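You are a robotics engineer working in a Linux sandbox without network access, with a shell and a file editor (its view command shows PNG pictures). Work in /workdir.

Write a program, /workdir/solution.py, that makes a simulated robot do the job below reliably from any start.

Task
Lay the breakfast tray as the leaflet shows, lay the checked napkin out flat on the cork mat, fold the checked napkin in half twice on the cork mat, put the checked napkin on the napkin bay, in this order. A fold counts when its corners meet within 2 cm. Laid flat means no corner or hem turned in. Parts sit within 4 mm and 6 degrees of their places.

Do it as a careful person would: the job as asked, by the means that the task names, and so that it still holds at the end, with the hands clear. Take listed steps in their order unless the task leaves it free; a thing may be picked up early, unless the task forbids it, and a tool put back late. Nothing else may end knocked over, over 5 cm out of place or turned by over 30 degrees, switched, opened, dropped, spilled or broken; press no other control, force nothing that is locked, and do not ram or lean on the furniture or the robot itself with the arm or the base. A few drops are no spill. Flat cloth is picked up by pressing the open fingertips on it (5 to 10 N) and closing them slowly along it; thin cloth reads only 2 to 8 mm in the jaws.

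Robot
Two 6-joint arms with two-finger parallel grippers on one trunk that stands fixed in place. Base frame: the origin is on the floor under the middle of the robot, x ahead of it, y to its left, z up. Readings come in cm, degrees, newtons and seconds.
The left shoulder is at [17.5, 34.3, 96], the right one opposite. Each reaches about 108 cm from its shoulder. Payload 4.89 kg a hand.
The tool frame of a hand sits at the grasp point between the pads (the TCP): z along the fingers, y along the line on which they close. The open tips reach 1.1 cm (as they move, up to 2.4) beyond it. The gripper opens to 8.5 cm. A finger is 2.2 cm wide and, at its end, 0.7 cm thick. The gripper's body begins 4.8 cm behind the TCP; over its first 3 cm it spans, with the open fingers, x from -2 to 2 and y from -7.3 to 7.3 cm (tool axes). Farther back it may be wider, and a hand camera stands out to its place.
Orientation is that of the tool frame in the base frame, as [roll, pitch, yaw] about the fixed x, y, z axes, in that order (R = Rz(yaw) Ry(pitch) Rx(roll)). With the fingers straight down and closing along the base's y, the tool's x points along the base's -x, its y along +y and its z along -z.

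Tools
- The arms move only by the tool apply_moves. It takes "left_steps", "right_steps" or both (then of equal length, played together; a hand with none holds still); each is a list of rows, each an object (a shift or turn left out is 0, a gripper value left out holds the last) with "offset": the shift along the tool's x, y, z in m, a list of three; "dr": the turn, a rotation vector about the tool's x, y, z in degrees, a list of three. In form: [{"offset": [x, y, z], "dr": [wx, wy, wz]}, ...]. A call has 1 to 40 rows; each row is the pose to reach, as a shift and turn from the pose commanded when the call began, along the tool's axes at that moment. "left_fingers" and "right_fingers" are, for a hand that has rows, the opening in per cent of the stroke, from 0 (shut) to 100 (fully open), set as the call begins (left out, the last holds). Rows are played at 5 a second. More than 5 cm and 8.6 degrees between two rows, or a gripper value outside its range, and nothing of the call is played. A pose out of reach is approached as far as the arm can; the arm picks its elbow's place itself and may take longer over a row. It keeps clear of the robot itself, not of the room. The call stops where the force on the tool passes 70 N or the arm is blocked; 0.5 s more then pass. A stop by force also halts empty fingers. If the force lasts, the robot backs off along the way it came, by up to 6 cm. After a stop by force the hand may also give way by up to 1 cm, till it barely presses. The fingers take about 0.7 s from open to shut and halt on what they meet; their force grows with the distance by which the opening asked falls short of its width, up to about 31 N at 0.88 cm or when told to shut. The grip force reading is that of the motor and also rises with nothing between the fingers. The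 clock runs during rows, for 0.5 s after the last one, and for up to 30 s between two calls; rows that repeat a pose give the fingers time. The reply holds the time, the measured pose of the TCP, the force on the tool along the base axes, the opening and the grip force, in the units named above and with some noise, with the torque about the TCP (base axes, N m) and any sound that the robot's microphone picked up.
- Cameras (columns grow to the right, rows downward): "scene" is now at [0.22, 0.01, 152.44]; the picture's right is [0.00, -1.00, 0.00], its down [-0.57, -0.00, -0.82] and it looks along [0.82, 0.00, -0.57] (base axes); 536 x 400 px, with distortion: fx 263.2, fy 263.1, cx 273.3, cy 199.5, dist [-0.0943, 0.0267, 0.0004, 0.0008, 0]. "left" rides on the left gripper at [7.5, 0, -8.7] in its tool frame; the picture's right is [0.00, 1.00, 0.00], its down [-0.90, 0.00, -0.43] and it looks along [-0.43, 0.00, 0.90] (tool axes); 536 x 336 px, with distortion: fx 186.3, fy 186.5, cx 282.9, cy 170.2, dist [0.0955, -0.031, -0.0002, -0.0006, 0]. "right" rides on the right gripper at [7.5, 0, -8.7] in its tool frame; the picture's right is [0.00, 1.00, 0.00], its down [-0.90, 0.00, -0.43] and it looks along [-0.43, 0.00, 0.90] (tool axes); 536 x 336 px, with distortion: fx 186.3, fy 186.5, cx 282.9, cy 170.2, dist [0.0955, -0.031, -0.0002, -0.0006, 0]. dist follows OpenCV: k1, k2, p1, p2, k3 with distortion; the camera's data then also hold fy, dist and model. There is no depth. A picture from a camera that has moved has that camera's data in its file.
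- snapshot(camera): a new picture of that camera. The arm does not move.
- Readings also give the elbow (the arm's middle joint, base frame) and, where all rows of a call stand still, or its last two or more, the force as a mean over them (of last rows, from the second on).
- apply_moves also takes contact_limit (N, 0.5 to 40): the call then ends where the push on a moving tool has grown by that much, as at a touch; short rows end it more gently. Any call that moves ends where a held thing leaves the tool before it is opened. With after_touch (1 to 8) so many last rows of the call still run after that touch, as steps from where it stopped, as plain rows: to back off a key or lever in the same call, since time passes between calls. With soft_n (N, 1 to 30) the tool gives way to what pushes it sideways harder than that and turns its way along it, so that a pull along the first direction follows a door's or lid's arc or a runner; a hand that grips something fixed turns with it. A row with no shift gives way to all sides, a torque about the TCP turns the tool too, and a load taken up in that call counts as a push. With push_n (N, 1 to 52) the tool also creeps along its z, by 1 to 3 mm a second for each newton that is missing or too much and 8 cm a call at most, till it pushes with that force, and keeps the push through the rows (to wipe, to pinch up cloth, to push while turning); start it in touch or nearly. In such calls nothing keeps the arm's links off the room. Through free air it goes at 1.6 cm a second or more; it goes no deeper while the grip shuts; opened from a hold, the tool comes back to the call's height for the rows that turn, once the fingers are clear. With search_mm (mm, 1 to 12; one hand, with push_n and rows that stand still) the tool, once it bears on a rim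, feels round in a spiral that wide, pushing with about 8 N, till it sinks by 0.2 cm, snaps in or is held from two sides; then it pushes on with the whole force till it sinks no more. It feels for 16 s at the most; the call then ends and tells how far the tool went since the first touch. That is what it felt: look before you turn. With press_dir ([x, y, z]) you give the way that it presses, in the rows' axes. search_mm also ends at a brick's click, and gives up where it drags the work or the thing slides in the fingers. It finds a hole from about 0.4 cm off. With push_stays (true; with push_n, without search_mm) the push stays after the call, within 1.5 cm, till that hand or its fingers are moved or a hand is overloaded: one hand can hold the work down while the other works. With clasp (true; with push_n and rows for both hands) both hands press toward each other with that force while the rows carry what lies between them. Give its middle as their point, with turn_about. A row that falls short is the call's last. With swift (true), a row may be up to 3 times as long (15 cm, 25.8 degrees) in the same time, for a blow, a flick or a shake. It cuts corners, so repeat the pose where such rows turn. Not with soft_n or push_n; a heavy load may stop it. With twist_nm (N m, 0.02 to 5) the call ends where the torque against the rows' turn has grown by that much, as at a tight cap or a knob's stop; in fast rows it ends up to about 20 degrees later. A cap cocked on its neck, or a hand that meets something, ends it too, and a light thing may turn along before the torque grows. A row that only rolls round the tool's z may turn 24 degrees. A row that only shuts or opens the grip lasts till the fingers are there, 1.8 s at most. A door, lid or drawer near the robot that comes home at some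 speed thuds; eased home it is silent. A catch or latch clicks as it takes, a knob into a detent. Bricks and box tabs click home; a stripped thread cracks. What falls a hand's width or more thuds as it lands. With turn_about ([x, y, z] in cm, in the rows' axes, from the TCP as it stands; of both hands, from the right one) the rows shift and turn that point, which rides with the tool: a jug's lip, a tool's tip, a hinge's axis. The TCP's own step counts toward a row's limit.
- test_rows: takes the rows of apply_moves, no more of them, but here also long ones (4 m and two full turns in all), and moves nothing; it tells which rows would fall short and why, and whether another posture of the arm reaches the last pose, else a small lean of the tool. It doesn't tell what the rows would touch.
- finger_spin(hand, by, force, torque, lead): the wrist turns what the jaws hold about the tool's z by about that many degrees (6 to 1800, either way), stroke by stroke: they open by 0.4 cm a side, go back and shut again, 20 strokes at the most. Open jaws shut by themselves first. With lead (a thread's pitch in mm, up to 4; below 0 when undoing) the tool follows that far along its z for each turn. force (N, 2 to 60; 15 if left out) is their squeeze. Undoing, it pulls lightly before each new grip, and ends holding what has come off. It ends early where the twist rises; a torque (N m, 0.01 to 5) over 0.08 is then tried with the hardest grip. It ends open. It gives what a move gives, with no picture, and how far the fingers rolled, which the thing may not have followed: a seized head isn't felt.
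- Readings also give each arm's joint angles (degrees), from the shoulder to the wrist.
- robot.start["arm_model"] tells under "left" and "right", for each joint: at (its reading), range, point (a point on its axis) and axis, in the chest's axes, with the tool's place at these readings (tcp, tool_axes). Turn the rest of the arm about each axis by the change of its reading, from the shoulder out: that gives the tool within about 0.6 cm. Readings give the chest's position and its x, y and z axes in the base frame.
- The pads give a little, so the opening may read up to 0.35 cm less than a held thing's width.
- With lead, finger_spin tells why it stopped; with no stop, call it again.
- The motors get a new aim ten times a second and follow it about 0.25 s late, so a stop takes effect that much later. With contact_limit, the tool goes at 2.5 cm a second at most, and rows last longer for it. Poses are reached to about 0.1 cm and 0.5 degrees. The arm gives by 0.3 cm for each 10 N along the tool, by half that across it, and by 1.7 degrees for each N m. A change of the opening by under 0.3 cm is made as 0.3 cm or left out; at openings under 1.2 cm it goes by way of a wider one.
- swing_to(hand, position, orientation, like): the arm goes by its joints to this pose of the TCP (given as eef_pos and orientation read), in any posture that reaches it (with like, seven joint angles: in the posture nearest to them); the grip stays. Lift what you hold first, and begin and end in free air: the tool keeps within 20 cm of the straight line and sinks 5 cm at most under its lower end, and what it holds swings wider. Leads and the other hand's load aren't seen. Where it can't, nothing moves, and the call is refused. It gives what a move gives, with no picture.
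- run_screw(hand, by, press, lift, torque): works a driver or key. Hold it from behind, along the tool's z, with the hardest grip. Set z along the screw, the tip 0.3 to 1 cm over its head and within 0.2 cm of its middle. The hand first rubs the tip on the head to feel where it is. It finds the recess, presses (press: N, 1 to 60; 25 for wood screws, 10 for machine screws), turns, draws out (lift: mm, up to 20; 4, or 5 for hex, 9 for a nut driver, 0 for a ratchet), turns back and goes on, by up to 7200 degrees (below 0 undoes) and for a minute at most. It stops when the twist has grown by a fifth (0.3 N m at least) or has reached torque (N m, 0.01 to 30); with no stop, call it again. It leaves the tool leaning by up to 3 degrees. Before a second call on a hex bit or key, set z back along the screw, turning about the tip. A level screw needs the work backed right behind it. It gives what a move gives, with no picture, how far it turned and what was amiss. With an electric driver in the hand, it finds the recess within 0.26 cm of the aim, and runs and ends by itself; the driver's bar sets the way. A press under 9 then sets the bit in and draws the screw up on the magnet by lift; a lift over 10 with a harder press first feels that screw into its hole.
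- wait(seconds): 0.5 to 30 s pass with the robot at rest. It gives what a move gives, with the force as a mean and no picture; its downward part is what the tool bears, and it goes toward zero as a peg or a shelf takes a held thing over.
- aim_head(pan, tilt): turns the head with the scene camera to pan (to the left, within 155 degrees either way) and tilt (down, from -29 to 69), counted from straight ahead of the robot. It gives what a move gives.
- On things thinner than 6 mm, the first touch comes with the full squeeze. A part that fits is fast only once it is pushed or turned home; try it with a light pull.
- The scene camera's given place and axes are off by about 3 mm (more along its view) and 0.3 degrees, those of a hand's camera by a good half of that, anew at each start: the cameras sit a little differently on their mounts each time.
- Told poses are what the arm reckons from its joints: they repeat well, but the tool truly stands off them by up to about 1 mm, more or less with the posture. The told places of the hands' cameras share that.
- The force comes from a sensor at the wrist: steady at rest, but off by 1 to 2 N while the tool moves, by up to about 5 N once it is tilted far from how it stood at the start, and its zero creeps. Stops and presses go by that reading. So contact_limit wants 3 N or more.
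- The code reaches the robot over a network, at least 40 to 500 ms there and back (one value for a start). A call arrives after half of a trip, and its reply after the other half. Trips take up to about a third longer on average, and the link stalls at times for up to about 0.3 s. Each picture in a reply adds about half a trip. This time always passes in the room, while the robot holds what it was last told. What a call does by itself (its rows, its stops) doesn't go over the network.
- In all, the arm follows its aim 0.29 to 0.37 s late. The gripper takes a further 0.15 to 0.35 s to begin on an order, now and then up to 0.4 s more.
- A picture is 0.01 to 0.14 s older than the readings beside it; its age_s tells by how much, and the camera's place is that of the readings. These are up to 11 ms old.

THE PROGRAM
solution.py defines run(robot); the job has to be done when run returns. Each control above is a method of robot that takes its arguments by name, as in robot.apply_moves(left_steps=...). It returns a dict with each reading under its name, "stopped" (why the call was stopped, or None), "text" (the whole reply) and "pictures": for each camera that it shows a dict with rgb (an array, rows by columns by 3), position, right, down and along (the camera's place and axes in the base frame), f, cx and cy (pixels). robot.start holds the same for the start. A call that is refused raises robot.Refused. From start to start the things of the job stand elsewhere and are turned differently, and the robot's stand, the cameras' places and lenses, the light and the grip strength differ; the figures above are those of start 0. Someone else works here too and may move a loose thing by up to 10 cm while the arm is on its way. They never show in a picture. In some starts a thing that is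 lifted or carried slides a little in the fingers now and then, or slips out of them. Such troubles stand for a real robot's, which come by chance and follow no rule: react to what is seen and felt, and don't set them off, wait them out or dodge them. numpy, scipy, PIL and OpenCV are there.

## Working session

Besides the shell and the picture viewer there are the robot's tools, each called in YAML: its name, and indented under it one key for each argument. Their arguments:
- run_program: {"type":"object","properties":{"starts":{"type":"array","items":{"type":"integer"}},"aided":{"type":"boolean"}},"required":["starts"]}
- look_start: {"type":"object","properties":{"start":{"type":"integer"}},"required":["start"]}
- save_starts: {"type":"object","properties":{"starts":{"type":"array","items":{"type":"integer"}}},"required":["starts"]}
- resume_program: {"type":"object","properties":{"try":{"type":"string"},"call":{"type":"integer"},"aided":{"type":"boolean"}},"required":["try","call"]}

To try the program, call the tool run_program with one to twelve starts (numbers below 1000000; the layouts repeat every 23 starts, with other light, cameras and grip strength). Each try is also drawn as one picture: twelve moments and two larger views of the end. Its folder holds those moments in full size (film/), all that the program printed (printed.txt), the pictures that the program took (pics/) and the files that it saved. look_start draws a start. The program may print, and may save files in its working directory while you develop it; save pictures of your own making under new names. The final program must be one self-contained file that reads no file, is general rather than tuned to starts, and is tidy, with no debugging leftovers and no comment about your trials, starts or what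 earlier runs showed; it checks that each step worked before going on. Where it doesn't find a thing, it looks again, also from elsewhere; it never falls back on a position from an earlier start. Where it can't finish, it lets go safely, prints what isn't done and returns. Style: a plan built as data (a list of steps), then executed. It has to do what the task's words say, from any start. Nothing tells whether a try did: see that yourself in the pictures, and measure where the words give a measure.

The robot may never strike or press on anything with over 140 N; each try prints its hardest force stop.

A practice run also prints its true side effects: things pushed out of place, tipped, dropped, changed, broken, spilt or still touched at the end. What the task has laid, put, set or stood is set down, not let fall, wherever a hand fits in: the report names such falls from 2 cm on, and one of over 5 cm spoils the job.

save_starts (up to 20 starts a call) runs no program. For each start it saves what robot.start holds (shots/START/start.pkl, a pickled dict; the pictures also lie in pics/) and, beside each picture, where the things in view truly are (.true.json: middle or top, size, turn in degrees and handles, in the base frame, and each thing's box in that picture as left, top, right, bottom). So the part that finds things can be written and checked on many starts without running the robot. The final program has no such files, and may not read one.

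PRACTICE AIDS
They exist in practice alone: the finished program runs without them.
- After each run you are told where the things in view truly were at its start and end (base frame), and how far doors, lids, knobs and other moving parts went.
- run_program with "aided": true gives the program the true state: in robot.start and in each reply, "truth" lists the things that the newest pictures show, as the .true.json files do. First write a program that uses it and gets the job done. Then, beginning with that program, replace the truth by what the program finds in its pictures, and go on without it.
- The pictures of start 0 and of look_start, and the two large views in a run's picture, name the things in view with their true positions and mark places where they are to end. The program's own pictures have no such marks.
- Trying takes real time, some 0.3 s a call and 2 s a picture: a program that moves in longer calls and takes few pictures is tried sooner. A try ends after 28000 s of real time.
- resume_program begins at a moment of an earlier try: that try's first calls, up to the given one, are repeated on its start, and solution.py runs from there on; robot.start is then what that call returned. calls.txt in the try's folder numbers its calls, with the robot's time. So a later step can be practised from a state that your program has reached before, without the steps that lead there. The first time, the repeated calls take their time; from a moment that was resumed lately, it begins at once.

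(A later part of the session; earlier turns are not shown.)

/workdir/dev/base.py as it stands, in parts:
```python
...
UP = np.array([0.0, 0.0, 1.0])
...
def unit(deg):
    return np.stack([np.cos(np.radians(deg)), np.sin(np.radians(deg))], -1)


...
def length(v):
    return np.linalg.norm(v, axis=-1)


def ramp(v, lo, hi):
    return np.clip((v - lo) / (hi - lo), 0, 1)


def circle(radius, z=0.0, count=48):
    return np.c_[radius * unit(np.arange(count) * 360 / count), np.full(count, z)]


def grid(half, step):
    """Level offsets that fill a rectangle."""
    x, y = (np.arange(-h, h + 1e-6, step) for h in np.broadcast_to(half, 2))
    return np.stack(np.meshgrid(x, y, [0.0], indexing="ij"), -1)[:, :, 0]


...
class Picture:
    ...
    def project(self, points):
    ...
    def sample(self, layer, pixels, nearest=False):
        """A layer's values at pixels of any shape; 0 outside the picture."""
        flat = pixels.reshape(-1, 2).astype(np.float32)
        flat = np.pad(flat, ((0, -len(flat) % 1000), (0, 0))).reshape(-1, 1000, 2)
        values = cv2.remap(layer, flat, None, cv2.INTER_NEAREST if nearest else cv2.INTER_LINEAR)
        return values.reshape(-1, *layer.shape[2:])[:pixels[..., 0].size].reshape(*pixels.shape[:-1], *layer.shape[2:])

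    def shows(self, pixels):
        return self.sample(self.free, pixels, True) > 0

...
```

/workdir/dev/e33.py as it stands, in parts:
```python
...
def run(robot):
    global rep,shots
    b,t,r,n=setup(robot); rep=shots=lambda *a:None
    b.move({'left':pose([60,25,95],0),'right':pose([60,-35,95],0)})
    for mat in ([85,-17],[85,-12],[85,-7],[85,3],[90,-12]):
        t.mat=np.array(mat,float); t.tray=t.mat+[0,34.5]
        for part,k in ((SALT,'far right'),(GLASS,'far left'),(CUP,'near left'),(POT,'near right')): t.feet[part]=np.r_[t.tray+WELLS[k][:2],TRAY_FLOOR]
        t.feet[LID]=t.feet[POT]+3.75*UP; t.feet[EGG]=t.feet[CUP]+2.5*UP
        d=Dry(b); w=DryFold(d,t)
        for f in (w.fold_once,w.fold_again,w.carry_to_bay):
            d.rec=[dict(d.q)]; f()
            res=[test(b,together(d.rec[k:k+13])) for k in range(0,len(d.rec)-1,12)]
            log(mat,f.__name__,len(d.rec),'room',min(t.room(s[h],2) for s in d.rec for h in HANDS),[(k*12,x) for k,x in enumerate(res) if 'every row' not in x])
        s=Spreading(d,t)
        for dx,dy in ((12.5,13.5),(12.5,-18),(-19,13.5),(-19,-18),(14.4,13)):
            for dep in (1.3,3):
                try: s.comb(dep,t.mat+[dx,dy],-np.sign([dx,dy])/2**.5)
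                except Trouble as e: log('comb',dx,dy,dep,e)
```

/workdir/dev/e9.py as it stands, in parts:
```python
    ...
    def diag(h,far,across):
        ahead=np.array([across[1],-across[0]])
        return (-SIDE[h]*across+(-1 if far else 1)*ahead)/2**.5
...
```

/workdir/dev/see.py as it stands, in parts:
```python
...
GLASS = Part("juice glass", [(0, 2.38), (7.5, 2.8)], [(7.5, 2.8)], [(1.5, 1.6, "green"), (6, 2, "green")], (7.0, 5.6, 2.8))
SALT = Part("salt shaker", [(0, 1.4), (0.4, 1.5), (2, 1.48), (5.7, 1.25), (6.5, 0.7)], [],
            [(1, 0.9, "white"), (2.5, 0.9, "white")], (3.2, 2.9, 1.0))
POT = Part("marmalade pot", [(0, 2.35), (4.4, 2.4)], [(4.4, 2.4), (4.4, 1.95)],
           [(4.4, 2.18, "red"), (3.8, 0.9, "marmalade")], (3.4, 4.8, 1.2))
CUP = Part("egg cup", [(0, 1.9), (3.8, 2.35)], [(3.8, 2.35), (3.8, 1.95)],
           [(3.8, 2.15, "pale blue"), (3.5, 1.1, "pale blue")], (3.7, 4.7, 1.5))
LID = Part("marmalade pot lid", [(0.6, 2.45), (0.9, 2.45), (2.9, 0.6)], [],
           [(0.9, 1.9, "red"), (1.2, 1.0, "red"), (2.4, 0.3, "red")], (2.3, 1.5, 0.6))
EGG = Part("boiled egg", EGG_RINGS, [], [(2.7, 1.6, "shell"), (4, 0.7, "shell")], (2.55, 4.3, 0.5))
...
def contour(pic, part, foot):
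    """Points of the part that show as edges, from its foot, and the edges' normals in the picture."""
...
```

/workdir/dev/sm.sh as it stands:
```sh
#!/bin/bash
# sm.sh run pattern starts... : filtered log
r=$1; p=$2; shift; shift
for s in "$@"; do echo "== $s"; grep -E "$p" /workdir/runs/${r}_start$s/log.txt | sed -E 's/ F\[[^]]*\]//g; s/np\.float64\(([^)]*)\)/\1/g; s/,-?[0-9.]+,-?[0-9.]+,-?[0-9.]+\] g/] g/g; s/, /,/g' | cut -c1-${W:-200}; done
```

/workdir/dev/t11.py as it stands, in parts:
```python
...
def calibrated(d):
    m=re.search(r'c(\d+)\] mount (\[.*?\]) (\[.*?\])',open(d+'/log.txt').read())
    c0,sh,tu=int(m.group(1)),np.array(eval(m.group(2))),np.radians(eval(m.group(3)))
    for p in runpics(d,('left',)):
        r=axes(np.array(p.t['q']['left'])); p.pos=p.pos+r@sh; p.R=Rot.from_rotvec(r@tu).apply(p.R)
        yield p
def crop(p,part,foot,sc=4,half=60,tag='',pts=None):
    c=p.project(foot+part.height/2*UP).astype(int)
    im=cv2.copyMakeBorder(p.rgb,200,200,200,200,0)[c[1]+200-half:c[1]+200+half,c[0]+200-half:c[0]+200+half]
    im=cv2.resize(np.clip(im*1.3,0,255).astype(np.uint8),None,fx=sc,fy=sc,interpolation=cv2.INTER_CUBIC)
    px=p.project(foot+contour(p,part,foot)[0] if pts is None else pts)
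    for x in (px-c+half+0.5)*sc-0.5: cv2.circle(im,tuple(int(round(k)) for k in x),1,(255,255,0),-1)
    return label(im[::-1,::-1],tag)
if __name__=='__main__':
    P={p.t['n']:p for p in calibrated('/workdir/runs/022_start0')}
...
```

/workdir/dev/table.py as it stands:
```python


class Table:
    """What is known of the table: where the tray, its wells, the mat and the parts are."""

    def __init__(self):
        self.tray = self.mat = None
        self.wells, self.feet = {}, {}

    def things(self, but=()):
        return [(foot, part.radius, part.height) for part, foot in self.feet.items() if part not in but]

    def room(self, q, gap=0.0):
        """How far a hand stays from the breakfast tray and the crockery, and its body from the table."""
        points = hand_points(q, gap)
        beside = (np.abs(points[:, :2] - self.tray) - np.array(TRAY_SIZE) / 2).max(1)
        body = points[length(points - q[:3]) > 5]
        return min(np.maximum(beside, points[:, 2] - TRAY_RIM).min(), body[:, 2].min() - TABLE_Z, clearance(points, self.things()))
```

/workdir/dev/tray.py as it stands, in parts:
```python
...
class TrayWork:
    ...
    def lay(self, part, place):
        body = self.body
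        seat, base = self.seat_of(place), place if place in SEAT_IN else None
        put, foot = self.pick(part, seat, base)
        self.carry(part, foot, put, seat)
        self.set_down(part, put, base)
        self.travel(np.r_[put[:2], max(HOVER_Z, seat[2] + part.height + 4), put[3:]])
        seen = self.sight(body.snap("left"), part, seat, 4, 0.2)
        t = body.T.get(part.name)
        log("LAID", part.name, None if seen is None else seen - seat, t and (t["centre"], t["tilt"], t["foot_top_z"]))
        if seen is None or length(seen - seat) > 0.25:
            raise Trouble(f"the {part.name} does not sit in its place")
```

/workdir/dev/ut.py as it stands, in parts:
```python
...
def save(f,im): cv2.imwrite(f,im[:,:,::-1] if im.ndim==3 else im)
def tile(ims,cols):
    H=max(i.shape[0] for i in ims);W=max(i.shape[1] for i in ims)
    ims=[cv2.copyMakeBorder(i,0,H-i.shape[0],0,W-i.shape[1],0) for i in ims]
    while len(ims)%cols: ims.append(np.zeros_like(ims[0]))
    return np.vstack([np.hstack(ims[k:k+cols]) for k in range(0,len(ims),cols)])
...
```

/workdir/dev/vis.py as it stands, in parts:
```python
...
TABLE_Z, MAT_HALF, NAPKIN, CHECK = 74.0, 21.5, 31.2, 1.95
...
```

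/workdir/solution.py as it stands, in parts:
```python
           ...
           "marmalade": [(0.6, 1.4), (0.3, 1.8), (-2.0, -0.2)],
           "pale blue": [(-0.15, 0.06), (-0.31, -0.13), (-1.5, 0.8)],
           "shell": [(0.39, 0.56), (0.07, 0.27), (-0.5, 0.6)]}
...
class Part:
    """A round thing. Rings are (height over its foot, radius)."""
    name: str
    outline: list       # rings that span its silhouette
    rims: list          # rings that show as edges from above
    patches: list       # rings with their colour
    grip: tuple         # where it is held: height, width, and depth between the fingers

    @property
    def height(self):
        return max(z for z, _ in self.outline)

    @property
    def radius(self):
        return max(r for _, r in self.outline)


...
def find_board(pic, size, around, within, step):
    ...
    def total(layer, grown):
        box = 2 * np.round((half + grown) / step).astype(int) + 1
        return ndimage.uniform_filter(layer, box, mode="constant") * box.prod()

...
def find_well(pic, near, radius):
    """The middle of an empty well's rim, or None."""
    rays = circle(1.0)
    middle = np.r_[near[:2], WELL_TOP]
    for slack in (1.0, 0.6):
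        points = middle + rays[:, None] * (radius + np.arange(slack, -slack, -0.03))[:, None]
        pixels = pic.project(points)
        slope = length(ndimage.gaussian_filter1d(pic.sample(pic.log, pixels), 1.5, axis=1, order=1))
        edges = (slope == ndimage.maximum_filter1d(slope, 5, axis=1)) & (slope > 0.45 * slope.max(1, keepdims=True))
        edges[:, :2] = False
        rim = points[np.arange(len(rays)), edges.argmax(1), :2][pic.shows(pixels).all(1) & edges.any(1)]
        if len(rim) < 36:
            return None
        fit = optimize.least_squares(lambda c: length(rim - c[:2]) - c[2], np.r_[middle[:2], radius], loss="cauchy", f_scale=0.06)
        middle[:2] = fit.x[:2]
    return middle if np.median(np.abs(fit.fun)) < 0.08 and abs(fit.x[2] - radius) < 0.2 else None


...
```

View /workdir/tmp/a.png

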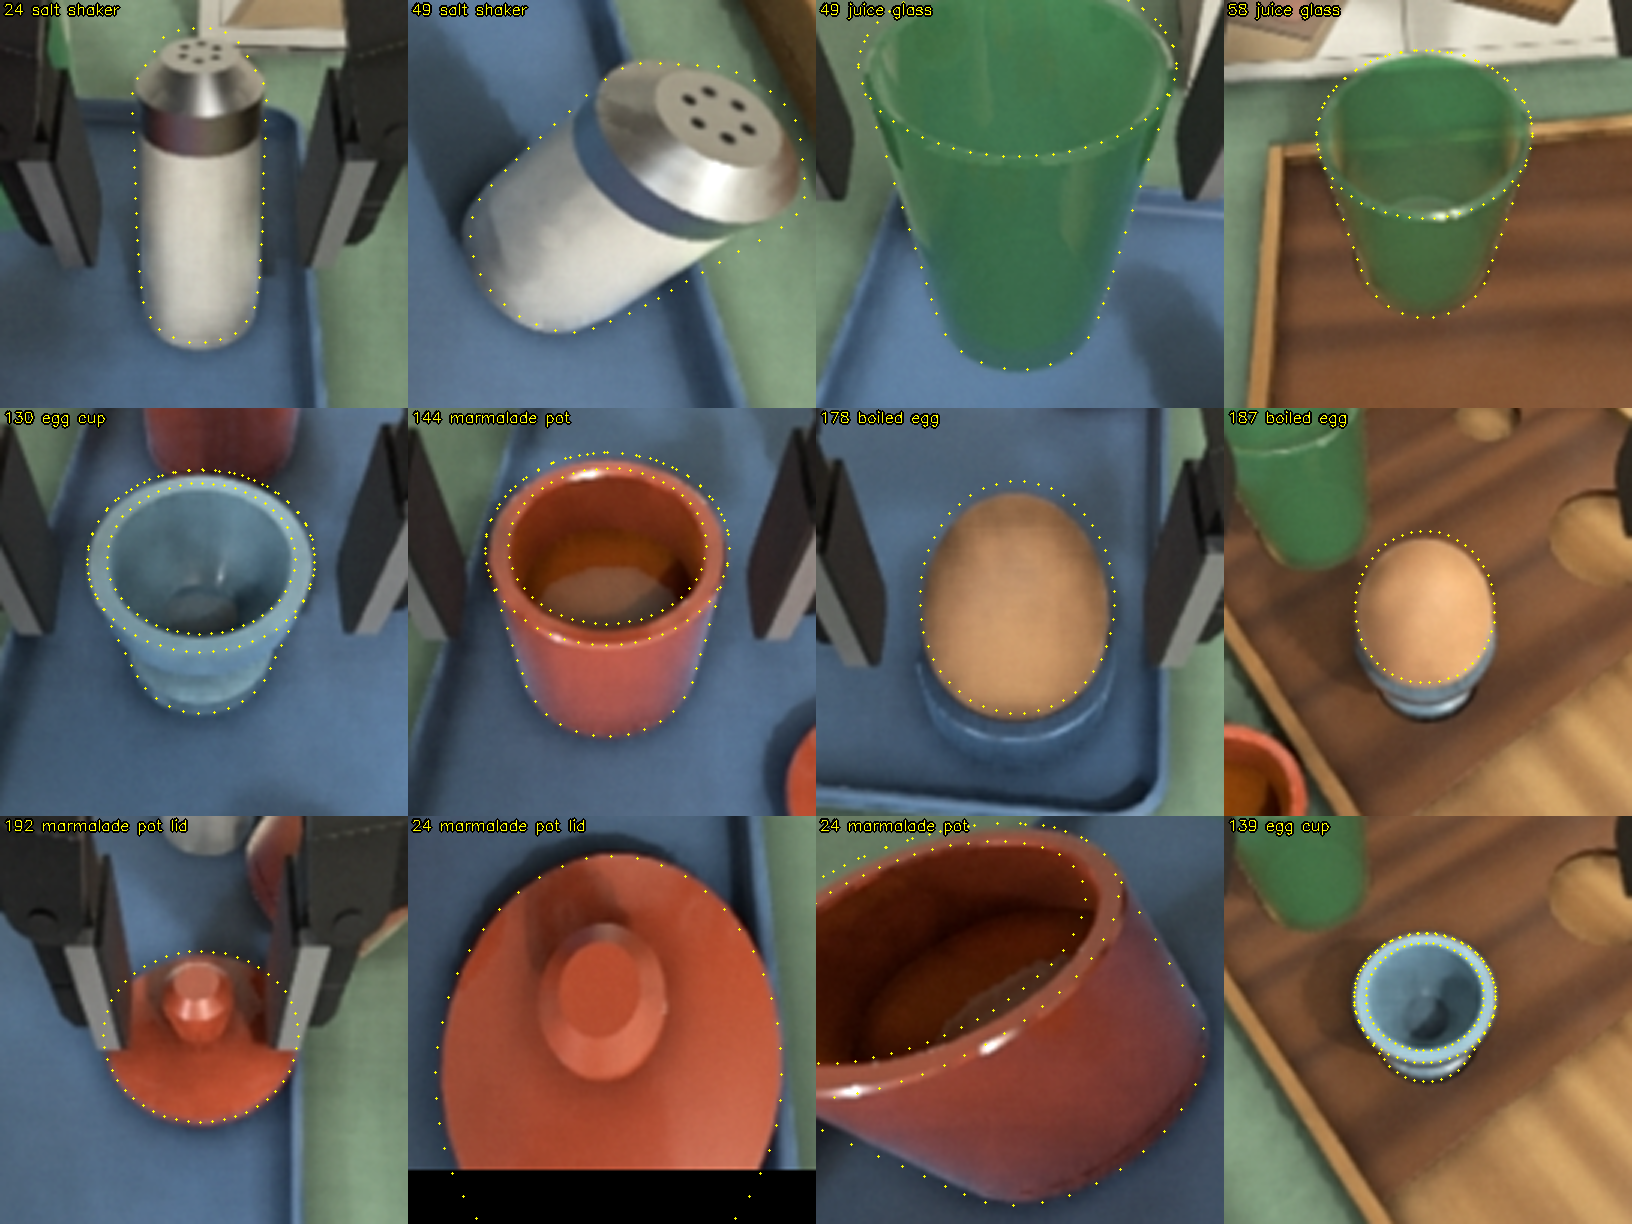

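```bash
cd /workdir/dev; W=150 ./sm.sh 022 'touched|searched|LAID|TROUBLE|gripped|left the' 6 26 33 58 | sed -E 's/ \[\[.*//' | cut -c1-130; cat /workdir/runs/022_start18/printed.txt | tail -20 | cut -c1-400; ls /workdir/runs/022_start18
```

```text
== 6
[36.1 c21] gripped: l [97.7,41.1,78.7] g2.8/39.3
[45.5 c25] touched 0.00: l [103.7,17.2,78.9] g2.8/38.8
[50.3 c29] LAID salt shaker [-0.12,-0.02,0.0] ([104.5,17.2,77.8],0,[74.6,81.1])
[60.4 c35] gripped: l [102.8,48.7,80.7] g5.44/38.2
[69.9 c39] touched 0.03: l [104.5,27.1,80.9] g5.44/38.8
[74.7 c43] LAID juice glass [-0.08,-0.04,0.0] ([104.3,27.3,78.4],0,[74.6,82.1])
[83.0 c48] TROUBLE the egg cup is no longer between the fingers
[96.0 c56] gripped: l [79.2,45.4,78.7] g4.56/39.0
[105.4 c60] touched -0.02: l [95.5,27.4,78.9] g4.56/38.9
[110.4 c64] LAID egg cup [-0.02,-0.06,0.0] ([95.6,27.5,76.5],0,[74.6,78.4])
[120.9 c70] gripped: l [91.9,47.8,78.7] g4.8/38.6
[131.2 c74] touched 0.03: l [95.7,17.4,78.9] g4.8/38.1
[136.6 c78] LAID marmalade pot [-0.06,0.0,0.0] ([96.0,17.5,76.8],0,[74.6,79.0])
[147.7 c84] gripped: l [75.6,40.3,78.9] g4.24/39.0
[156.8 c88] touched 0.49: l [95.4,27.4,81.3] g4.24/38.2
[161.6 c92] LAID boiled egg [0.18,-0.06,0.0] ([95.6,27.5,79.9],1,[77.1,82.7])
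[172.9 c98] gripped: l [87.0,41.2,78.4] g1.57/38.4
[183.0 c102] touched -0.13: l [95.6,17.4,82.4] g1.57/38.7
[188.3 c106] LAID marmalade pot lid [0.02,-0.04,0.0] ([96.0,17.4,79.8],0,[78.4,81.3])
== 26
[32.3 c20] TROUBLE the salt shaker is no longer between the fingers
[45.7 c29] TROUBLE the salt shaker is no longer between the fingers
[59.0 c38] TROUBLE the salt shaker is no longer between the fingers
[79.2 c54] TROUBLE the juice glass does not stay where it is seen
[101.6 c71] TROUBLE the juice glass does not stay where it is seen
[124.3 c88] TROUBLE the juice glass does not stay where it is seen
[136.7 c95] gripped: l [80.7,43.5,78.8] g4.64/44.3
[145.8 c99] touched 0.62: l [90.8,22.4,79.6] g4.64/44.7
[163.2 c100] searched -0.04 : l [90.3,22.5,78.9] g4.64/44.6
[168.5 c104] LAID egg cup [-0.38,0.06,0.0] ([90.4,22.5,76.5],0,[74.6,78.4])
[168.5 c104] TROUBLE the egg cup does not sit in its place
[179.3 c110] gripped: l [87.4,41.2,78.7] g4.81/43.5
[188.5 c114] touched 0.57: l [91.1,12.6,79.5] g4.81/43.7
[195.5 c115] searched -0.03 : l [90.8,12.5,78.9] g4.81/43.9
[200.4 c119] LAID marmalade pot [-0.28,-0.08,0.0] ([91.0,12.4,76.8],0,[74.6,79.0])
[200.4 c119] TROUBLE the marmalade pot does not sit in its place
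[211.4 c125] gripped: l [70.4,36.1,78.9] g4.12/39.5
[220.4 c129] touched 0.37: l [90.4,22.5,81.1] g4.09/39.1
[225.7 c133] LAID boiled egg [1.06,-1.04,0.0] ([90.5,22.5,79.7],1,[76.9,82.5])
[225.7 c133] TROUBLE the boiled egg does not sit in its place
[236.9 c139] gripped: l [81.9,35.5,78.5] g1.59/44.9
[246.9 c143] touched -0.10: l [90.8,12.5,82.5] g1.59/45.2
[252.2 c147] LAID marmalade pot lid [-0.04,0.04,0.0] ([90.9,12.4,79.8],0,[78.4,81.3])
== 33
[33.3 c21] gripped: l [92.3,45.4,78.9] g2.84/32.7
[42.3 c25] touched 0.01: l [99.1,22.3,79.1] g2.84/32.6
[47.0 c29] LAID salt shaker [-0.04,0.04,0.0] ([99.5,22.3,77.8],0,[74.6,81.1])
[56.8 c35] gripped: l [98.0,51.9,80.6] g5.52/33.0
[65.2 c39] touched 0.04: l [99.5,32.3,80.9] g5.52/32.7
[69.9 c43] LAID juice glass [0.24,0.0,0.0] ([99.3,32.2,78.4],0,[74.6,82.1])
[80.4 c49] gripped: l [79.6,54.6,78.8] g4.55/33.1
[89.5 c53] touched 0.01: l [90.7,32.6,79.0] g4.55/32.8
[94.0 c57] LAID egg cup [0.02,0.02,0.0] ([90.7,32.6,76.5],0,[74.6,78.4])
[106.6 c65] gripped: l [89.1,46.4,78.7] g4.69/33.1
[115.9 c69] touched 0.02: l [91.1,22.5,79.0] g4.69/32.4
[120.5 c73] LAID marmalade pot [0.0,0.04,0.0] ([91.1,22.5,76.8],0,[74.6,79.0])
[131.3 c79] gripped: l [70.2,47.1,78.9] g4.25/32.9
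[139.9 c83] touched 0.58: l [90.8,32.5,81.4] g4.25/33.0
[144.9 c87] LAID boiled egg [0.14,0.02,0.0] ([90.7,32.6,79.9],1,[77.1,82.8])
[155.7 c93] gripped: l [81.7,46.6,78.5] g1.56/32.9
[165.6 c97] touched -0.08: l [91.1,22.6,82.5] g1.56/33.1
[170.5 c101] LAID marmalade pot lid [0.06,0.06,0.0] ([91.1,22.6,79.8],0,[78.4,81.3])
== 58
[38.1 c21] gripped: l [92.5,40.4,78.9] g2.81/22.2
[47.9 c25] touched -0.01: l [99.0,17.4,79.1] g2.81/21.7
[53.0 c29] LAID salt shaker [-0.04,0.02,0.0] ([99.5,17.3,77.8],0,[74.6,81.1])
[64.2 c35] gripped: l [98.5,46.7,80.6] g5.48/21.7
[73.6 c39] touched -0.02: l [99.2,27.3,80.8] g5.48/21.6
[78.7 c43] LAID juice glass [0.46,0.2,0.0] ([99.1,27.3,78.4],0,[74.6,82.1])
[78.7 c43] TROUBLE the juice glass does not sit in its place
[90.8 c49] gripped: l [77.5,48.0,78.7] g4.64/21.6
[101.4 c53] touched -0.01: l [90.5,27.5,78.9] g4.64/21.5
[106.5 c57] LAID egg cup [-0.06,-0.06,0.0] ([90.6,27.5,76.5],0,[74.6,78.4])
[118.6 c63] gripped: l [87.7,47.2,78.7] g4.75/22.2
[129.6 c67] touched 0.02: l [91.0,17.4,79.0] g4.75/22.0
[134.9 c71] LAID marmalade pot [0.04,0.04,0.0] ([91.1,17.5,76.8],0,[74.6,79.0])
[152.3 c81] gripped: l [70.4,42.3,78.9] g4.24/21.9
[161.8 c85] touched 0.54: l [90.4,27.4,81.4] g4.24/21.8
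[167.1 c89] LAID boiled egg [0.18,-0.04,0.0] ([90.6,27.4,79.9],1,[77.1,82.7])
[179.0 c95] gripped: l [81.9,41.6,78.5] g1.59/21.8
[189.9 c99] touched -0.08: l [91.0,17.5,82.5] g1.59/22.1
[195.4 c103] LAID marmalade pot lid [0.0,0.0,0.0] ([91.1,17.5,79.8],0,[78.4,81.3])
the salt shaker is no longer between the fingers
the salt shaker does not sit in its place
the juice glass does not stay where it is seen
the juice glass does not stay where it is seen
the juice glass does not stay where it is seen
the marmalade pot does not sit in its place
the marmalade pot lid does not sit in its place
calls.txt
film
film.png
log.txt
pics
printed.txt
solution.py
truths.json
```

```bash
cd /workdir/dev; cat > t12.py <<'E'
exec(open('t11.py').read().split("if __name__")[0])
# fit shape parameters on all close pictures
def egg(a,b,r,h): return [(h-(a if t<90 else b)*unit(t)[0], r*unit(t)[1]) for t in range(45,181,9)]
M={ 'glass':(GLASS,lambda v:([(0,v[0]),(v[2],v[1])],[(v[2],v[3])]),[2.38,2.8,7.5,2.75]),
    'salt':(SALT,lambda v:([(0,v[0]),(0.3,v[1]),(v[2],v[3]),(v[4],v[5])],[]),[1.3,1.45,5.7,1.2,6.5,0.7]),
    'pot':(POT,lambda v:([(0,v[0]),(v[1],v[2]),(v[3],v[4])],[(v[3],v[5])]),[2.35,4.2,2.4,4.4,2.2,1.95]),
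    'cup':(CUP,lambda v:([(0,v[0]),(v[1],v[2])],[(v[1],v[2]),(v[3],v[4])]),[1.9,3.7,2.35,3.8,1.95]),
    'lid':(LID,lambda v:([(v[0],v[1]),(v[2],v[1]),(2.9,0.55)],[]),[0.6,2.45,0.9]),
    'egg':(EGG,lambda v:(egg(*v),[]),[2.5,3.0,2.15,2.5])}
import dataclasses,collections
PS=[p for s in (0,6,26,33,58) for p in calibrated(f'/workdir/runs/022_start{s}')]
def edges(p,part,foot,R):
    pts,n=contour(p,part,foot); px=p.project(foot+pts); ts=np.arange(-R,R+.01,0.25)
    P=px[:,None]+ts[:,None]*n[:,None]
    st=length(p.sample(p.log,P+0.7*n[:,None])-p.sample(p.log,P-0.7*n[:,None]))*np.exp(-(ts/R)**2*0.7)
    ok=p.shows(P).all(1)&(st.max(1)>0.12)
    return P[np.arange(len(P)),st.argmax(1)],n,ok
for key,(part,f,v) in M.items():
    v=np.array(v,float); v0=v.copy(); obs=[]
    for p in PS:
        t=p.T.get(part.name)
        if not t or t['tilt']>(3 if key=='lid' else 1): continue
        foot=np.r_[t['centre'][:2],t['centre'][2]-part.height/2 if key!='egg' else t['foot_top_z'][0]]
        if key!='lid' and key!='egg': foot[2]=t['foot_top_z'][0]
        if foot[2]>74.8 or length(foot-p.pos)>27 or foot[1]<p.M[1]+46: continue
        if p.shows(p.project(foot+contour(p,part,foot)[0])).mean()<0.8: continue
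        obs.append((p,foot,(p.start,round(foot[0]),round(foot[1]))))
    cnt=collections.Counter(); obs=[o for o in obs if (cnt.update([o[2]]) or cnt[o[2]]<=10)]
    keys=sorted({o[2] for o in obs}); off=np.zeros((len(keys),2))
    mk=lambda v: dataclasses.replace(part,outline=f(v)[0],rims=f(v)[1])
    for R in (4,3,2,2):
        E=[edges(p,mk(v),foot+np.r_[off[keys.index(k)],0],R) for p,foot,k in obs]
        def res(x):
            pt=mk(x[:len(v)]); o=x[len(v):].reshape(-1,2); out=[]
            for (p,foot,k),(P,n,ok) in zip(obs,E):
                ft=foot+np.r_[o[keys.index(k)],0]; pts,n2=contour(p,pt,ft); px=p.project(ft+pts)
                d=[]
                for a in range(0,len(P),48):
                    j=a+length(P[a:a+48,None]-px[None,a:a+48]).argmin(1); d.append(((P[a:a+48]-px[j])*n2[j]).sum(1))
                out.append(np.concatenate(d)[ok])
            return np.r_[np.concatenate(out),(x[:len(v)]-v0)*5,o.ravel()*8]
        fit=optimize.least_squares(res,np.r_[v,off.ravel()],loss='cauchy',f_scale=0.7,diff_step=None,x_scale=0.1,max_nfev=4,jac=lambda x:np.stack([(res(x+0.03*e)-res(x-0.03*e))/0.06 for e in np.eye(len(x))],1))
        v=fit.x[:len(v)]; off=fit.x[len(v):].reshape(-1,2)
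    print(key,len(obs),v0,'->',v,'med',np.median(abs(fit.fun)).round(2),off.mean(0),off.std(0),flush=True)
E
time python3 t12.py
```

```text
glass 15 [2.38 2.8  7.5  2.75] -> [2.24 2.7  7.34 2.72] med 0.27 [-0.02 -0.04] [0.08 0.03]
salt 23 [1.3  1.45 5.7  1.2  6.5  0.7 ] -> [1.3  1.55 5.77 1.17 6.37 0.61] med 0.26 [ 0.03 -0.02] [0.09 0.04]
pot 32 [2.35 4.2  2.4  4.4  2.2  1.95] -> [2.4  4.11 2.41 4.17 2.2  1.97] med 0.27 [ 0.04 -0.03] [0.04 0.07]
cup 12 [1.9  3.7  2.35 3.8  1.95] -> [1.83 3.76 2.36 3.79 1.91] med 0.27 [-0.11 -0.05] [0.05 0.08]
lid 31 [0.6  2.45 0.9 ] -> [0.63 2.48 0.79] med 0.25 [-0.02 -0.03] [0.05 0.09]
egg 24 [2.5  3.   2.15 2.5 ] -> [1.85 3.46 2.17 2.04] med 0.24 [-0.03 -0.04] [0.04 0.08]
real	1m20.635s
user	1m20.176s
sys	0m0.601s
```

```bash
cd /workdir/dev; cp see.py see_old.py; cp tray.py tray_old.py; cp table.py table_old.py; cp fold.py fold_old6.py; cp cloth.py cloth_old3.py; cp base.py base_old.py
cat > see.py <<'E'


# ---------------------------------------------------------------- seeing the trays and the crockery

TRAY_SIZE, TRAY_FLOOR, TRAY_RIM, WELL_TOP = (38.0, 21.0), 74.6, 75.8, 75.0
MAT_SIZE = (2 * MAT_HALF, 2 * MAT_HALF)
CROCKERY_FLOOR, BAY = 74.4, np.array([-8.4, 0.0])

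# The wells of the breakfast tray: place from the tray's middle, and radius.
WELLS = {"far left": (14.25, 4.77, 2.52), "far right": (14.62, -5.25, 1.63),
         "near left": (5.63, 4.98, 2.05), "near right": (6.05, -5.02, 2.55)}

# Ranges of redness, yellowness and brightness (see Picture.tint).
COLOURS = {"green": [(-0.55, -0.1), (-0.15, 0.6), (-1.2, 0.0)],
           "white": [(0.10, 0.27), (-0.28, -0.05), (-0.3, 1.5)],
           "red": [(0.62, 1.4), (-0.15, 0.3), (-1.0, 0.8)],
           "marmalade": [(0.6, 1.4), (0.3, 1.8), (-2.0, -0.2)],
           "pale blue": [(-0.15, 0.06), (-0.31, -0.13), (-1.5, 0.8)],
           "shell": [(0.39, 0.56), (0.07, 0.27), (-0.5, 0.6)]}


@dataclass(eq=False)
class Part:
    """A round thing. Rings are (height over its foot, radius)."""
    name: str
    outline: list           # rings that span its silhouette
    rims: list              # rings that show as edges from above
    patches: list           # rings with their colour
    grip: tuple             # where it is held: height, width, and depth between the fingers
    contrast: float = 0.4   # of its edges in a picture
    rest: float = 0.0       # height of its foot over the serving tray's floor
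    seat: float = 0.0       # height of the foot of what sits in it

    @cached_property
    def cloud(self):
        return np.vstack([circle(r, z) for z, r in self.outline])

    @cached_property
    def middle(self):
        return self.cloud[:, 2].max() / 2 * UP


EGG_RINGS = [(2.08 - (2.05 if a < 90 else 3.47) * unit(a)[0], 2.16 * unit(a)[1]) for a in range(18, 181, 9)]
GLASS = Part("juice glass", [(0, 2.25), (7.37, 2.72)], [(7.37, 2.72)],
             [(1.8, 1.2, "green"), (4.5, 1.2, "green")], (7.0, 5.5, 2.0), contrast=0.2)
SALT = Part("salt shaker", [(0, 1.3), (0.3, 1.52), (5.77, 1.18), (6.4, 0.62)], [],
            [(1, 0.9, "white"), (2.5, 0.9, "white")], (4.4, 2.6, 0.8))
POT = Part("marmalade pot", [(0, 2.38), (4.15, 2.41), (4.3, 2.2)], [(4.2, 1.97)],
           [(4.3, 2.18, "red"), (3.8, 0.9, "marmalade")], (3.3, 4.8, 1.2), seat=3.78)
CUP = Part("egg cup", [(0, 1.83), (3.77, 2.36)], [(3.77, 2.36), (3.8, 1.92)],
           [(3.8, 2.15, "pale blue"), (3.5, 1.1, "pale blue")], (3.7, 4.6, 1.5), seat=2.5)
LID = Part("marmalade pot lid", [(0.62, 2.48), (0.8, 2.48), (2.9, 0.55)], [(2.9, 0.5)],
           [(0.9, 1.9, "red"), (1.2, 1.0, "red"), (2.4, 0.3, "red")], (2.3, 1.6, 0.6))
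EGG = Part("boiled egg", EGG_RINGS, [], [(2.3, 1.5, "shell"), (3.8, 0.7, "shell")], (2.2, 4.25, 0.5), rest=0.3)
PARTS = (SALT, GLASS, CUP, POT, EGG, LID)


def standing(spot, z):
    """A stance is [x, y, z of the foot, tilt about x, tilt about y]; this is an upright one."""
    return np.r_[spot[:2], z, 0, 0]


def tilts(stances):
    """The rotation matrices of stances."""
    flat = stances.reshape(-1, 5)
    return Rot.from_rotvec(np.c_[flat[:, 3:], 0 * flat[:, 0]], degrees=True).as_matrix().reshape(*stances.shape[:-1], 3, 3)


def placed(stances, points):
    """Where a part's own points are in these stances."""
    return stances[..., None, :3] + points @ np.swapaxes(tilts(stances), -1, -2)


def shifts(half, step):
    """Level changes of a stance that fill a rectangle."""
    return np.pad(grid(half, step), ((0, 0), (0, 0), (0, 2)))


def find_board(pic, size, around, within, step, yaws=(0.0,)):
    """The middle and the turn of a wooden or cork rectangle on the green table, or None."""
    half, found = np.array(size) / 2, []

    def total(layer, grown):
        box = 2 * np.round((half + grown) / step).astype(int) + 1
        return ndimage.uniform_filter(layer, box, mode="constant") * box.prod()

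    def band(layer, inner, outer):
        return (total(layer, outer) - total(layer, inner)) / (total(np.ones_like(layer), outer) - total(np.ones_like(layer), inner)).max()

    for yaw in yaws:
        places = np.r_[around[:2], TABLE_Z + 0.3] + grid(half + within + 3, step) @ Rot.from_euler("z", -yaw, degrees=True).as_matrix()
        pixels = pic.project(places)
        red, yellow, _ = np.moveaxis(pic.sample(pic.tint, pixels), -1, 0)
        warm = ramp(red, 0.15, 0.28) * ramp(yellow, -0.5, -0.3) * pic.shows(pixels)
        green = ramp(np.hypot(red, yellow), 0.22, 0.12) * pic.shows(pixels)
        score = band(warm - green, -2, 0) + band(green - warm, 0, 2) + band(warm - green, -half.min(), 0)
        found.append((score.max(), places[np.unravel_index(np.argmax(score), score.shape)][:2], yaw))
    score, middle, yaw = max(found, key=lambda f: f[0])
    return np.r_[middle, yaw] if score > 1.5 else None


def find_well(pic, near, radius):
    """The middle of an empty well's rim, or None."""
    rays = circle(1.0)
    middle = np.r_[near[:2], WELL_TOP]
    for slack in (1.0, 0.6):
        points = middle + rays[:, None] * (radius + np.arange(slack, -slack, -0.03))[:, None]
        pixels = pic.project(points)
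        slope = length(ndimage.gaussian_filter1d(pic.sample(pic.log, pixels), 1.5, axis=1, order=1))
        edges = (slope == ndimage.maximum_filter1d(slope, 5, axis=1)) & (slope > 0.45 * slope.max(1, keepdims=True))
        edges[:, :2] = False
        rim = points[np.arange(len(rays)), edges.argmax(1), :2][pic.shows(pixels).all(1) & edges.any(1)]
        if len(rim) < 36:
            return None
        fit = optimize.least_squares(lambda c: length(rim - c[:2]) - c[2], np.r_[middle[:2], radius], loss="cauchy", f_scale=0.06)
        middle[:2] = fit.x[:2]
    return middle if np.median(np.abs(fit.fun)) < 0.08 and abs(fit.x[2] - radius) < 0.2 else None


def colour_match(pic, part, stances):
    """How well the picture has the part's colours in each of these stances (0 to 1)."""
    pixels = pic.project(placed(stances, np.vstack([circle(radius, z, 10) for z, radius, _ in part.patches])))
    low, high = np.repeat([COLOURS[colour] for *_, colour in part.patches], 10, 0).transpose(2, 0, 1)
    tint = pic.sample(pic.tint, pixels)
    match = ramp(np.maximum(low - tint, tint - high).max(-1), 0.06, 0.0) * pic.shows(pixels)
    return match.reshape(*match.shape[:-1], -1, 10).mean(-1).prod(-1) ** (1 / len(part.patches))


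def contour(pic, part, stance):
    """The part's own points that show as edges, and the edges' normals in the picture."""
    def pixels(points):
        return pic.project(placed(stance, points))

    hull = part.cloud[cv2.convexHull(pixels(part.cloud).astype(np.float32), returnPoints=False).ravel()]
    points, normals = [], []
    for loop in [hull] + [circle(r, z) for z, r in part.rims]:
        loop = np.vstack([loop, loop[:1]])
        run = np.r_[0, np.cumsum(length(np.diff(pixels(loop), axis=0)))]
        count = 48 if np.ptp(loop[:, 0]) > 2 else 12
        loop = np.stack([np.interp(np.linspace(0, run[-1], count, endpoint=False), run, c) for c in loop.T], -1)
        along = pixels(np.roll(loop, 1, 0)) - pixels(np.roll(loop, -1, 0))
        points.append(loop)
        normals.append(along[:, ::-1] * [1, -1] / (length(along)[:, None] + 1e-9))
    return np.vstack(points), np.vstack(normals)


def match(pic, part, near, stances, blur=1.0):
    """How well the part's edges and colours show in each of the stances, which are like the one called near (0 to 1)."""
    points, normals = contour(pic, part, near)
    pixels = pic.project(placed(stances, points))
    step = length(pic.sample(pic.log, pixels + blur * normals) - pic.sample(pic.log, pixels - blur * normals))
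    shown = pic.shows(pixels)
    edges = (step / (step + part.contrast) * shown).sum(-1) / np.maximum(shown.sum(-1), 0.6 * len(points))
    return edges * colour_match(pic, part, stances) ** 0.5


def find_part(pic, part, around, within):
    """The best stance that differs from around by a level shift: (score, stance)."""
    stances, found = around + shifts(within, 0.4), [(0.0, around)]
    colour = ndimage.gaussian_filter(colour_match(pic, part, stances), 0.8)
    peaks = np.flatnonzero((colour == ndimage.maximum_filter(colour, 5)) & (colour > 0.3))
    for stance in stances.reshape(-1, 5)[peaks[np.argsort(-colour.ravel()[peaks])][:8]]:
        for half, step in ((1.2, 0.12), (0.16, 0.02)):
            tries = stance + shifts(half, step).reshape(-1, 5)
            score = match(pic, part, stance, tries)
            stance = tries[np.argmax(score)]
        found.append((score.max(), stance))
    return max(found, key=lambda f: f[0])


def likely_stances(part, spot, toppled):
    """How the part may stand, or lie on its side, about a spot."""
    stances = [standing(spot, CROCKERY_FLOOR + part.rest)]
    for way in np.arange(0, 360, 30)[:12 * toppled]:
        stances.append(np.r_[spot[:2] - part.middle[2] * unit(way), CROCKERY_FLOOR + part.cloud[:, 0].max(), 90 * unit(way + 90)])
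    return stances


def fit_stance(pics, part, stance):
    """Varies place, height and tilt till the part fits all the pictures best: (score, stance)."""
    rng, spread = np.random.default_rng(0), np.diag([0.5, 0.5, 0.5, 9.0, 9.0]) ** 2
    for blur in (3, 3, 2.5, 2, 2, 1.5, 1.5, 1, 1, 1, 1, 1):
        changes = np.vstack([np.zeros(5), rng.multivariate_normal(np.zeros(5), spread, 400)])
        tries = stance + changes
        tries[:, :3] += (tilts(stance) - tilts(tries)) @ part.middle
        score = np.mean([match(pic, part, stance, tries, blur) for pic in pics], 0)
        best = np.argsort(-score)[:25]
        stance, spread = tries[best[:8]].mean(0), 0.15 * spread + changes[best].T @ changes[best] / len(best)
    return score.max(), stance
E
cat > t13.py <<'E'
exec(open('t11.py').read().split("if __name__")[0].replace("foot+contour(p,part,foot)[0]","placed(foot,contour(p,part,foot)[0])").replace("foot+part.height/2*UP","placed(foot,part.middle[None])[0]"))
import collections,time
def true_stance(p,part):
    t=p.T.get(part.name)
    if not t or t['tilt']>3: return None
    return standing(t['centre'],t['foot_top_z'][0] if part is not LID else t['centre'][2]-1.45)
if __name__=='__main__':
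  R=collections.defaultdict(list); Fp=collections.defaultdict(list); t0=time.time()
  for s in (0,6,26,33,58,18):
    last=None
    for p in calibrated(f'/workdir/runs/022_start{s}'):
        key=tuple(p.pos.round(0))
        if key in R['seen',s]: continue
        R['seen',s].append(key)
        for part in PARTS:
            st=true_stance(p,part)
            if st is None: continue
            if part is POT and p.T.get(LID.name,{}).get('centre',[0,0,0])[2]>78: continue
            if part is CUP and p.T.get(EGG.name,{}).get('centre',[0,0,0])[2]>79: continue
            vis=p.shows(p.project(placed(st,contour(p,part,st)[0]))).mean(); d=length(p.pos-st[:3])
            sc,f=find_part(p,part,st+[0.17,0.13,0,0,0],8)
            e=f[:2]-st[:2]
            if length(e)>1.0: Fp[part.name].append((round(sc,2),s,p.t['n'],round(vis,1)))
            elif vis>0.7: R[part.name,'close' if d<17.5 else 'hover' if d<27 else 'far',st[1]<p.M[1]+44].append(np.r_[e,sc])
  for k,r in sorted((k,r) for k,r in R.items() if k[0]!='seen'):
    r=np.array(r); print(k,len(r),r[:,:2].mean(0),r[:,:2].std(0),'max',length(r[:,:2]).max().round(2),'score',np.percentile(r[:,2],[0,10,50]))
  for k,v in Fp.items(): print(k,len(v),sorted(v)[::-1][:6],'| vis',[x for x in v if x[3]>0.85][:6])
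  print(time.time()-t0)
E
python3 t13.py 2>&1 | sed -E 's/np\.float(64|32)\(([^)]*)\)/\2/g; s/np\.//g'
```

```text
('boiled egg', 'close', False_) 8 [-0.06 -0.06] [0.09 0.11] max 0.24 score [0.44 0.49 0.54]
('boiled egg', 'close', True_) 2 [-0.07 -0.08] [0.02 0.01] max 0.11 score [0.59 0.6  0.62]
('boiled egg', 'far', False_) 16 [-0.05 -0.07] [0.13 0.09] max 0.27 score [0.48 0.49 0.63]
('boiled egg', 'far', True_) 7 [-0.19 -0.09] [0.03 0.05] max 0.27 score [0.48 0.51 0.57]
('boiled egg', 'hover', False_) 11 [-0.04 -0.04] [0.07 0.09] max 0.2 score [0.55 0.56 0.59]
('boiled egg', 'hover', True_) 13 [-0.07 -0.06] [0.06 0.08] max 0.28 score [0.48 0.5  0.59]
('egg cup', 'close', False_) 6 [-0.13 -0.06] [0.08 0.1 ] max 0.23 score [0.48 0.48 0.53]
('egg cup', 'close', True_) 2 [-0.05 -0.05] [0.   0.04] max 0.1 score [0.59 0.6  0.62]
('egg cup', 'far', False_) 13 [-0.12 -0.08] [0.08 0.09] max 0.33 score [0.56 0.59 0.64]
('egg cup', 'far', True_) 12 [-0.15  0.02] [0.04 0.19] max 0.52 score [0.58 0.6  0.62]
('egg cup', 'hover', False_) 6 [-0.11 -0.06] [0.05 0.08] max 0.2 score [0.57 0.57 0.6 ]
('egg cup', 'hover', True_) 19 [-0.1  -0.03] [0.04 0.11] max 0.31 score [0.56 0.64 0.68]
('juice glass', 'far', False_) 11 [0.27 0.28] [0.41 0.37] max 0.97 score [0.29 0.31 0.38]
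('juice glass', 'far', True_) 7 [-0.2  -0.06] [0.11 0.11] max 0.33 score [0.51 0.53 0.56]
('juice glass', 'hover', False_) 7 [-0.12 -0.  ] [0.08 0.04] max 0.28 score [0.49 0.52 0.56]
('juice glass', 'hover', True_) 10 [-0.15 -0.03] [0.05 0.1 ] max 0.34 score [0.5  0.51 0.54]
('marmalade pot', 'close', False_) 13 [-0.   -0.04] [0.08 0.14] max 0.27 score [0.35 0.36 0.49]
('marmalade pot', 'close', True_) 1 [-0.01 -0.09] [0. 0.] max 0.09 score [0.51 0.51 0.51]
('marmalade pot', 'far', False_) 21 [-0.1  -0.11] [0.1  0.17] max 0.55 score [0.54 0.58 0.64]
('marmalade pot', 'far', True_) 8 [-0.15 -0.12] [0.11 0.1 ] max 0.34 score [0.47 0.49 0.59]
('marmalade pot', 'hover', False_) 21 [-0.02 -0.02] [0.1  0.07] max 0.26 score [0.51 0.56 0.61]
('marmalade pot', 'hover', True_) 9 [-0.05 -0.07] [0.04 0.07] max 0.21 score [0.52 0.54 0.64]
('marmalade pot lid', 'close', False_) 8 [ 0.03 -0.02] [0.07 0.09] max 0.22 score [0.41 0.42 0.53]
('marmalade pot lid', 'close', True_) 1 [-0.03 -0.05] [0. 0.] max 0.06 score [0.51 0.51 0.51]
('marmalade pot lid', 'far', False_) 20 [-0.08 -0.03] [0.09 0.06] max 0.23 score [0.49 0.5  0.54]
('marmalade pot lid', 'far', True_) 9 [-0.15 -0.13] [0.05 0.04] max 0.29 score [0.47 0.52 0.55]
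('marmalade pot lid', 'hover', False_) 25 [-0.03 -0.03] [0.07 0.09] max 0.26 score [0.5  0.52 0.55]
('marmalade pot lid', 'hover', True_) 13 [-0.03 -0.05] [0.06 0.08] max 0.24 score [0.47 0.53 0.58]
('salt shaker', 'close', False_) 8 [ 0.25 -0.05] [0.26 0.07] max 0.67 score [0.42 0.44 0.48]
('salt shaker', 'far', False_) 25 [-0.12 -0.22] [0.1  0.16] max 0.55 score [0.46 0.52 0.56]
('salt shaker', 'far', True_) 7 [-0.01 -0.24] [0.12 0.19] max 0.67 score [0.5  0.54 0.62]
('salt shaker', 'hover', False_) 24 [-0.06 -0.07] [0.11 0.12] max 0.37 score [0.46 0.49 0.54]
('salt shaker', 'hover', True_) 18 [-0.01 -0.12] [0.14 0.06] max 0.45 score [0.48 0.53 0.6 ]
juice glass 34 [(0.35, 58, 5, 1.0), (0.35, 6, 17, 1.0), (0.32, 58, 73, 0.2), (0.32, 0, 5, 1.0), (0.3, 58, 7, 1.0), (0.3, 6, 66, 0.4)] | vis [(0.32, 0, 5, 1.0), (0.21, 0, 7, 1.0), (0.27, 0, 17, 1.0), (0.35, 6, 17, 1.0), (0.23, 6, 31, 1.0), (0.24, 26, 24, 0.9)]
marmalade pot lid 26 [(0.49, 26, 11, 0.5), (0.38, 18, 7, 0.4), (0.38, 0, 7, 0.3), (0.37, 58, 20, 0.2), (0.37, 33, 20, 0.2), (0.37, 33, 17, 0.2)] | vis []
egg cup 8 [(0.24, 26, 109, 0.5), (0.21, 18, 167, 0.4), (0.17, 58, 62, 0.1), (0.16, 18, 11, 0.1), (0.14, 18, 124, 0.4), (0.13, 26, 38, 0.0)] | vis []
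boiled egg 21 [(0.34, 0, 189, 0.3), (0.27, 58, 91, 0.0), (0.26, 33, 89, 0.0), (0.26, 18, 163, 0.2), (0.25, 6, 94, 0.3), (0.24, 26, 135, 0.0)] | vis []
salt shaker 15 [(0.5, 26, 20, 0.8), (0.45, 26, 119, 0.5), (0.36, 58, 31, 0.2), (0.3, 58, 57, 0.4), (0.3, 18, 53, 0.6), (0.29, 0, 154, 1.0)] | vis [(0.29, 0, 154, 1.0)]
marmalade pot 2 [(0.2, 6, 97, 0.2), (0.17, 58, 94, 0.2)] | vis []
38.252676010131836
```

```bash
cd /workdir/dev; cat > t14.py <<'E'
exec(open('t13.py').read().rsplit("if __name__",1)[0])
ims=[]
for s,n,part in [(58,5,GLASS),(6,17,GLASS),(0,17,GLASS),(6,31,GLASS),(26,24,GLASS),(0,46,GLASS),(0,49,GLASS),(26,40,GLASS),(26,20,SALT),(0,24,SALT),(26,119,SALT),(26,11,LID)]:
    p=min(calibrated(f'/workdir/runs/022_start{s}'),key=lambda p:abs(p.t['n']-n)); st=true_stance(p,part)
    sc,f=find_part(p,part,st,8)
    t=st+shifts(0.2,0.04).reshape(-1,5); m=match(p,part,st,t)
    print(s,p.t['n'],part.name,round(sc,2),f-st,'true',m.max().round(2),'col',colour_match(p,part,st).round(2),np.array([np.median(p.sample(p.tint,p.project(placed(st,circle(r,z,10)))),0) for z,r,_ in part.patches]).ravel())
    ims.append(crop(p,part,f,3,66,f"{s} {n}"))
save('/workdir/tmp/a.png',tile(ims,4))
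E
python3 t14.py
```

```text
58 5 juice glass 0.38 [0.4  1.04 0.   0.   0.  ] true 0.63 col 1.0 [-0.37  0.12 -0.45 -0.35  0.11 -0.46]
6 17 juice glass 0.42 [0.64 0.64 0.   0.   0.  ] true 0.5 col 1.0 [-0.36  0.14 -0.45 -0.34  0.2  -0.44]
0 17 juice glass 0.27 [ 2.96 -1.36  0.    0.    0.  ] true 0.54 col 0.95 [-0.16 -0.04 -0.31 -0.3   0.02 -0.46]
6 31 juice glass 0.51 [-0.16 -0.18  0.    0.    0.  ] true 0.51 col 0.99 [-0.36  0.1  -0.5  -0.35  0.11 -0.47]
26 24 juice glass 0.24 [2.56 4.18 0.   0.   0.  ] true 0.47 col 1.0 [-0.36  0.14 -0.34 -0.35  0.14 -0.32]
0 46 juice glass 0.56 [-0.1  0.   0.   0.   0. ] true 0.56 col 0.98 [-0.33  0.03 -0.41 -0.31  0.06 -0.45]
0 49 juice glass 0.31 [ 0.64 -0.16  0.    0.    0.  ] true 0.51 col 1.0 [-0.36  0.12 -0.45 -0.34  0.15 -0.39]
26 38 juice glass 0.0 [0. 0. 0. 0. 0.] true 0.0 col 0.0 [ 0.22 -0.13 -1.18  0.23 -0.16 -1.18]
26 20 salt shaker 0.5 [ 2.5  -0.42  0.    0.    0.  ] true 0.51 col 1.0 [ 0.16 -0.15  0.42  0.17 -0.13  0.44]
0 24 salt shaker 0.52 [ 0.08 -0.02  0.    0.    0.  ] true 0.53 col 1.0 [ 0.17 -0.14  0.46  0.18 -0.13  0.45]
26 119 salt shaker 0.45 [-0.68 -1.48  0.    0.    0.  ] true 0.36 col 0.7 [ 0.17 -0.11  0.41  0.18 -0.05  0.27]
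26 11 marmalade pot lid 0.49 [ 0.7  -0.76  0.    0.    0.  ] true 0.33 col 0.0 [ 0.72  0.07 -0.21  0.83  0.1  -0.35  0.    0.    0.  ]
```

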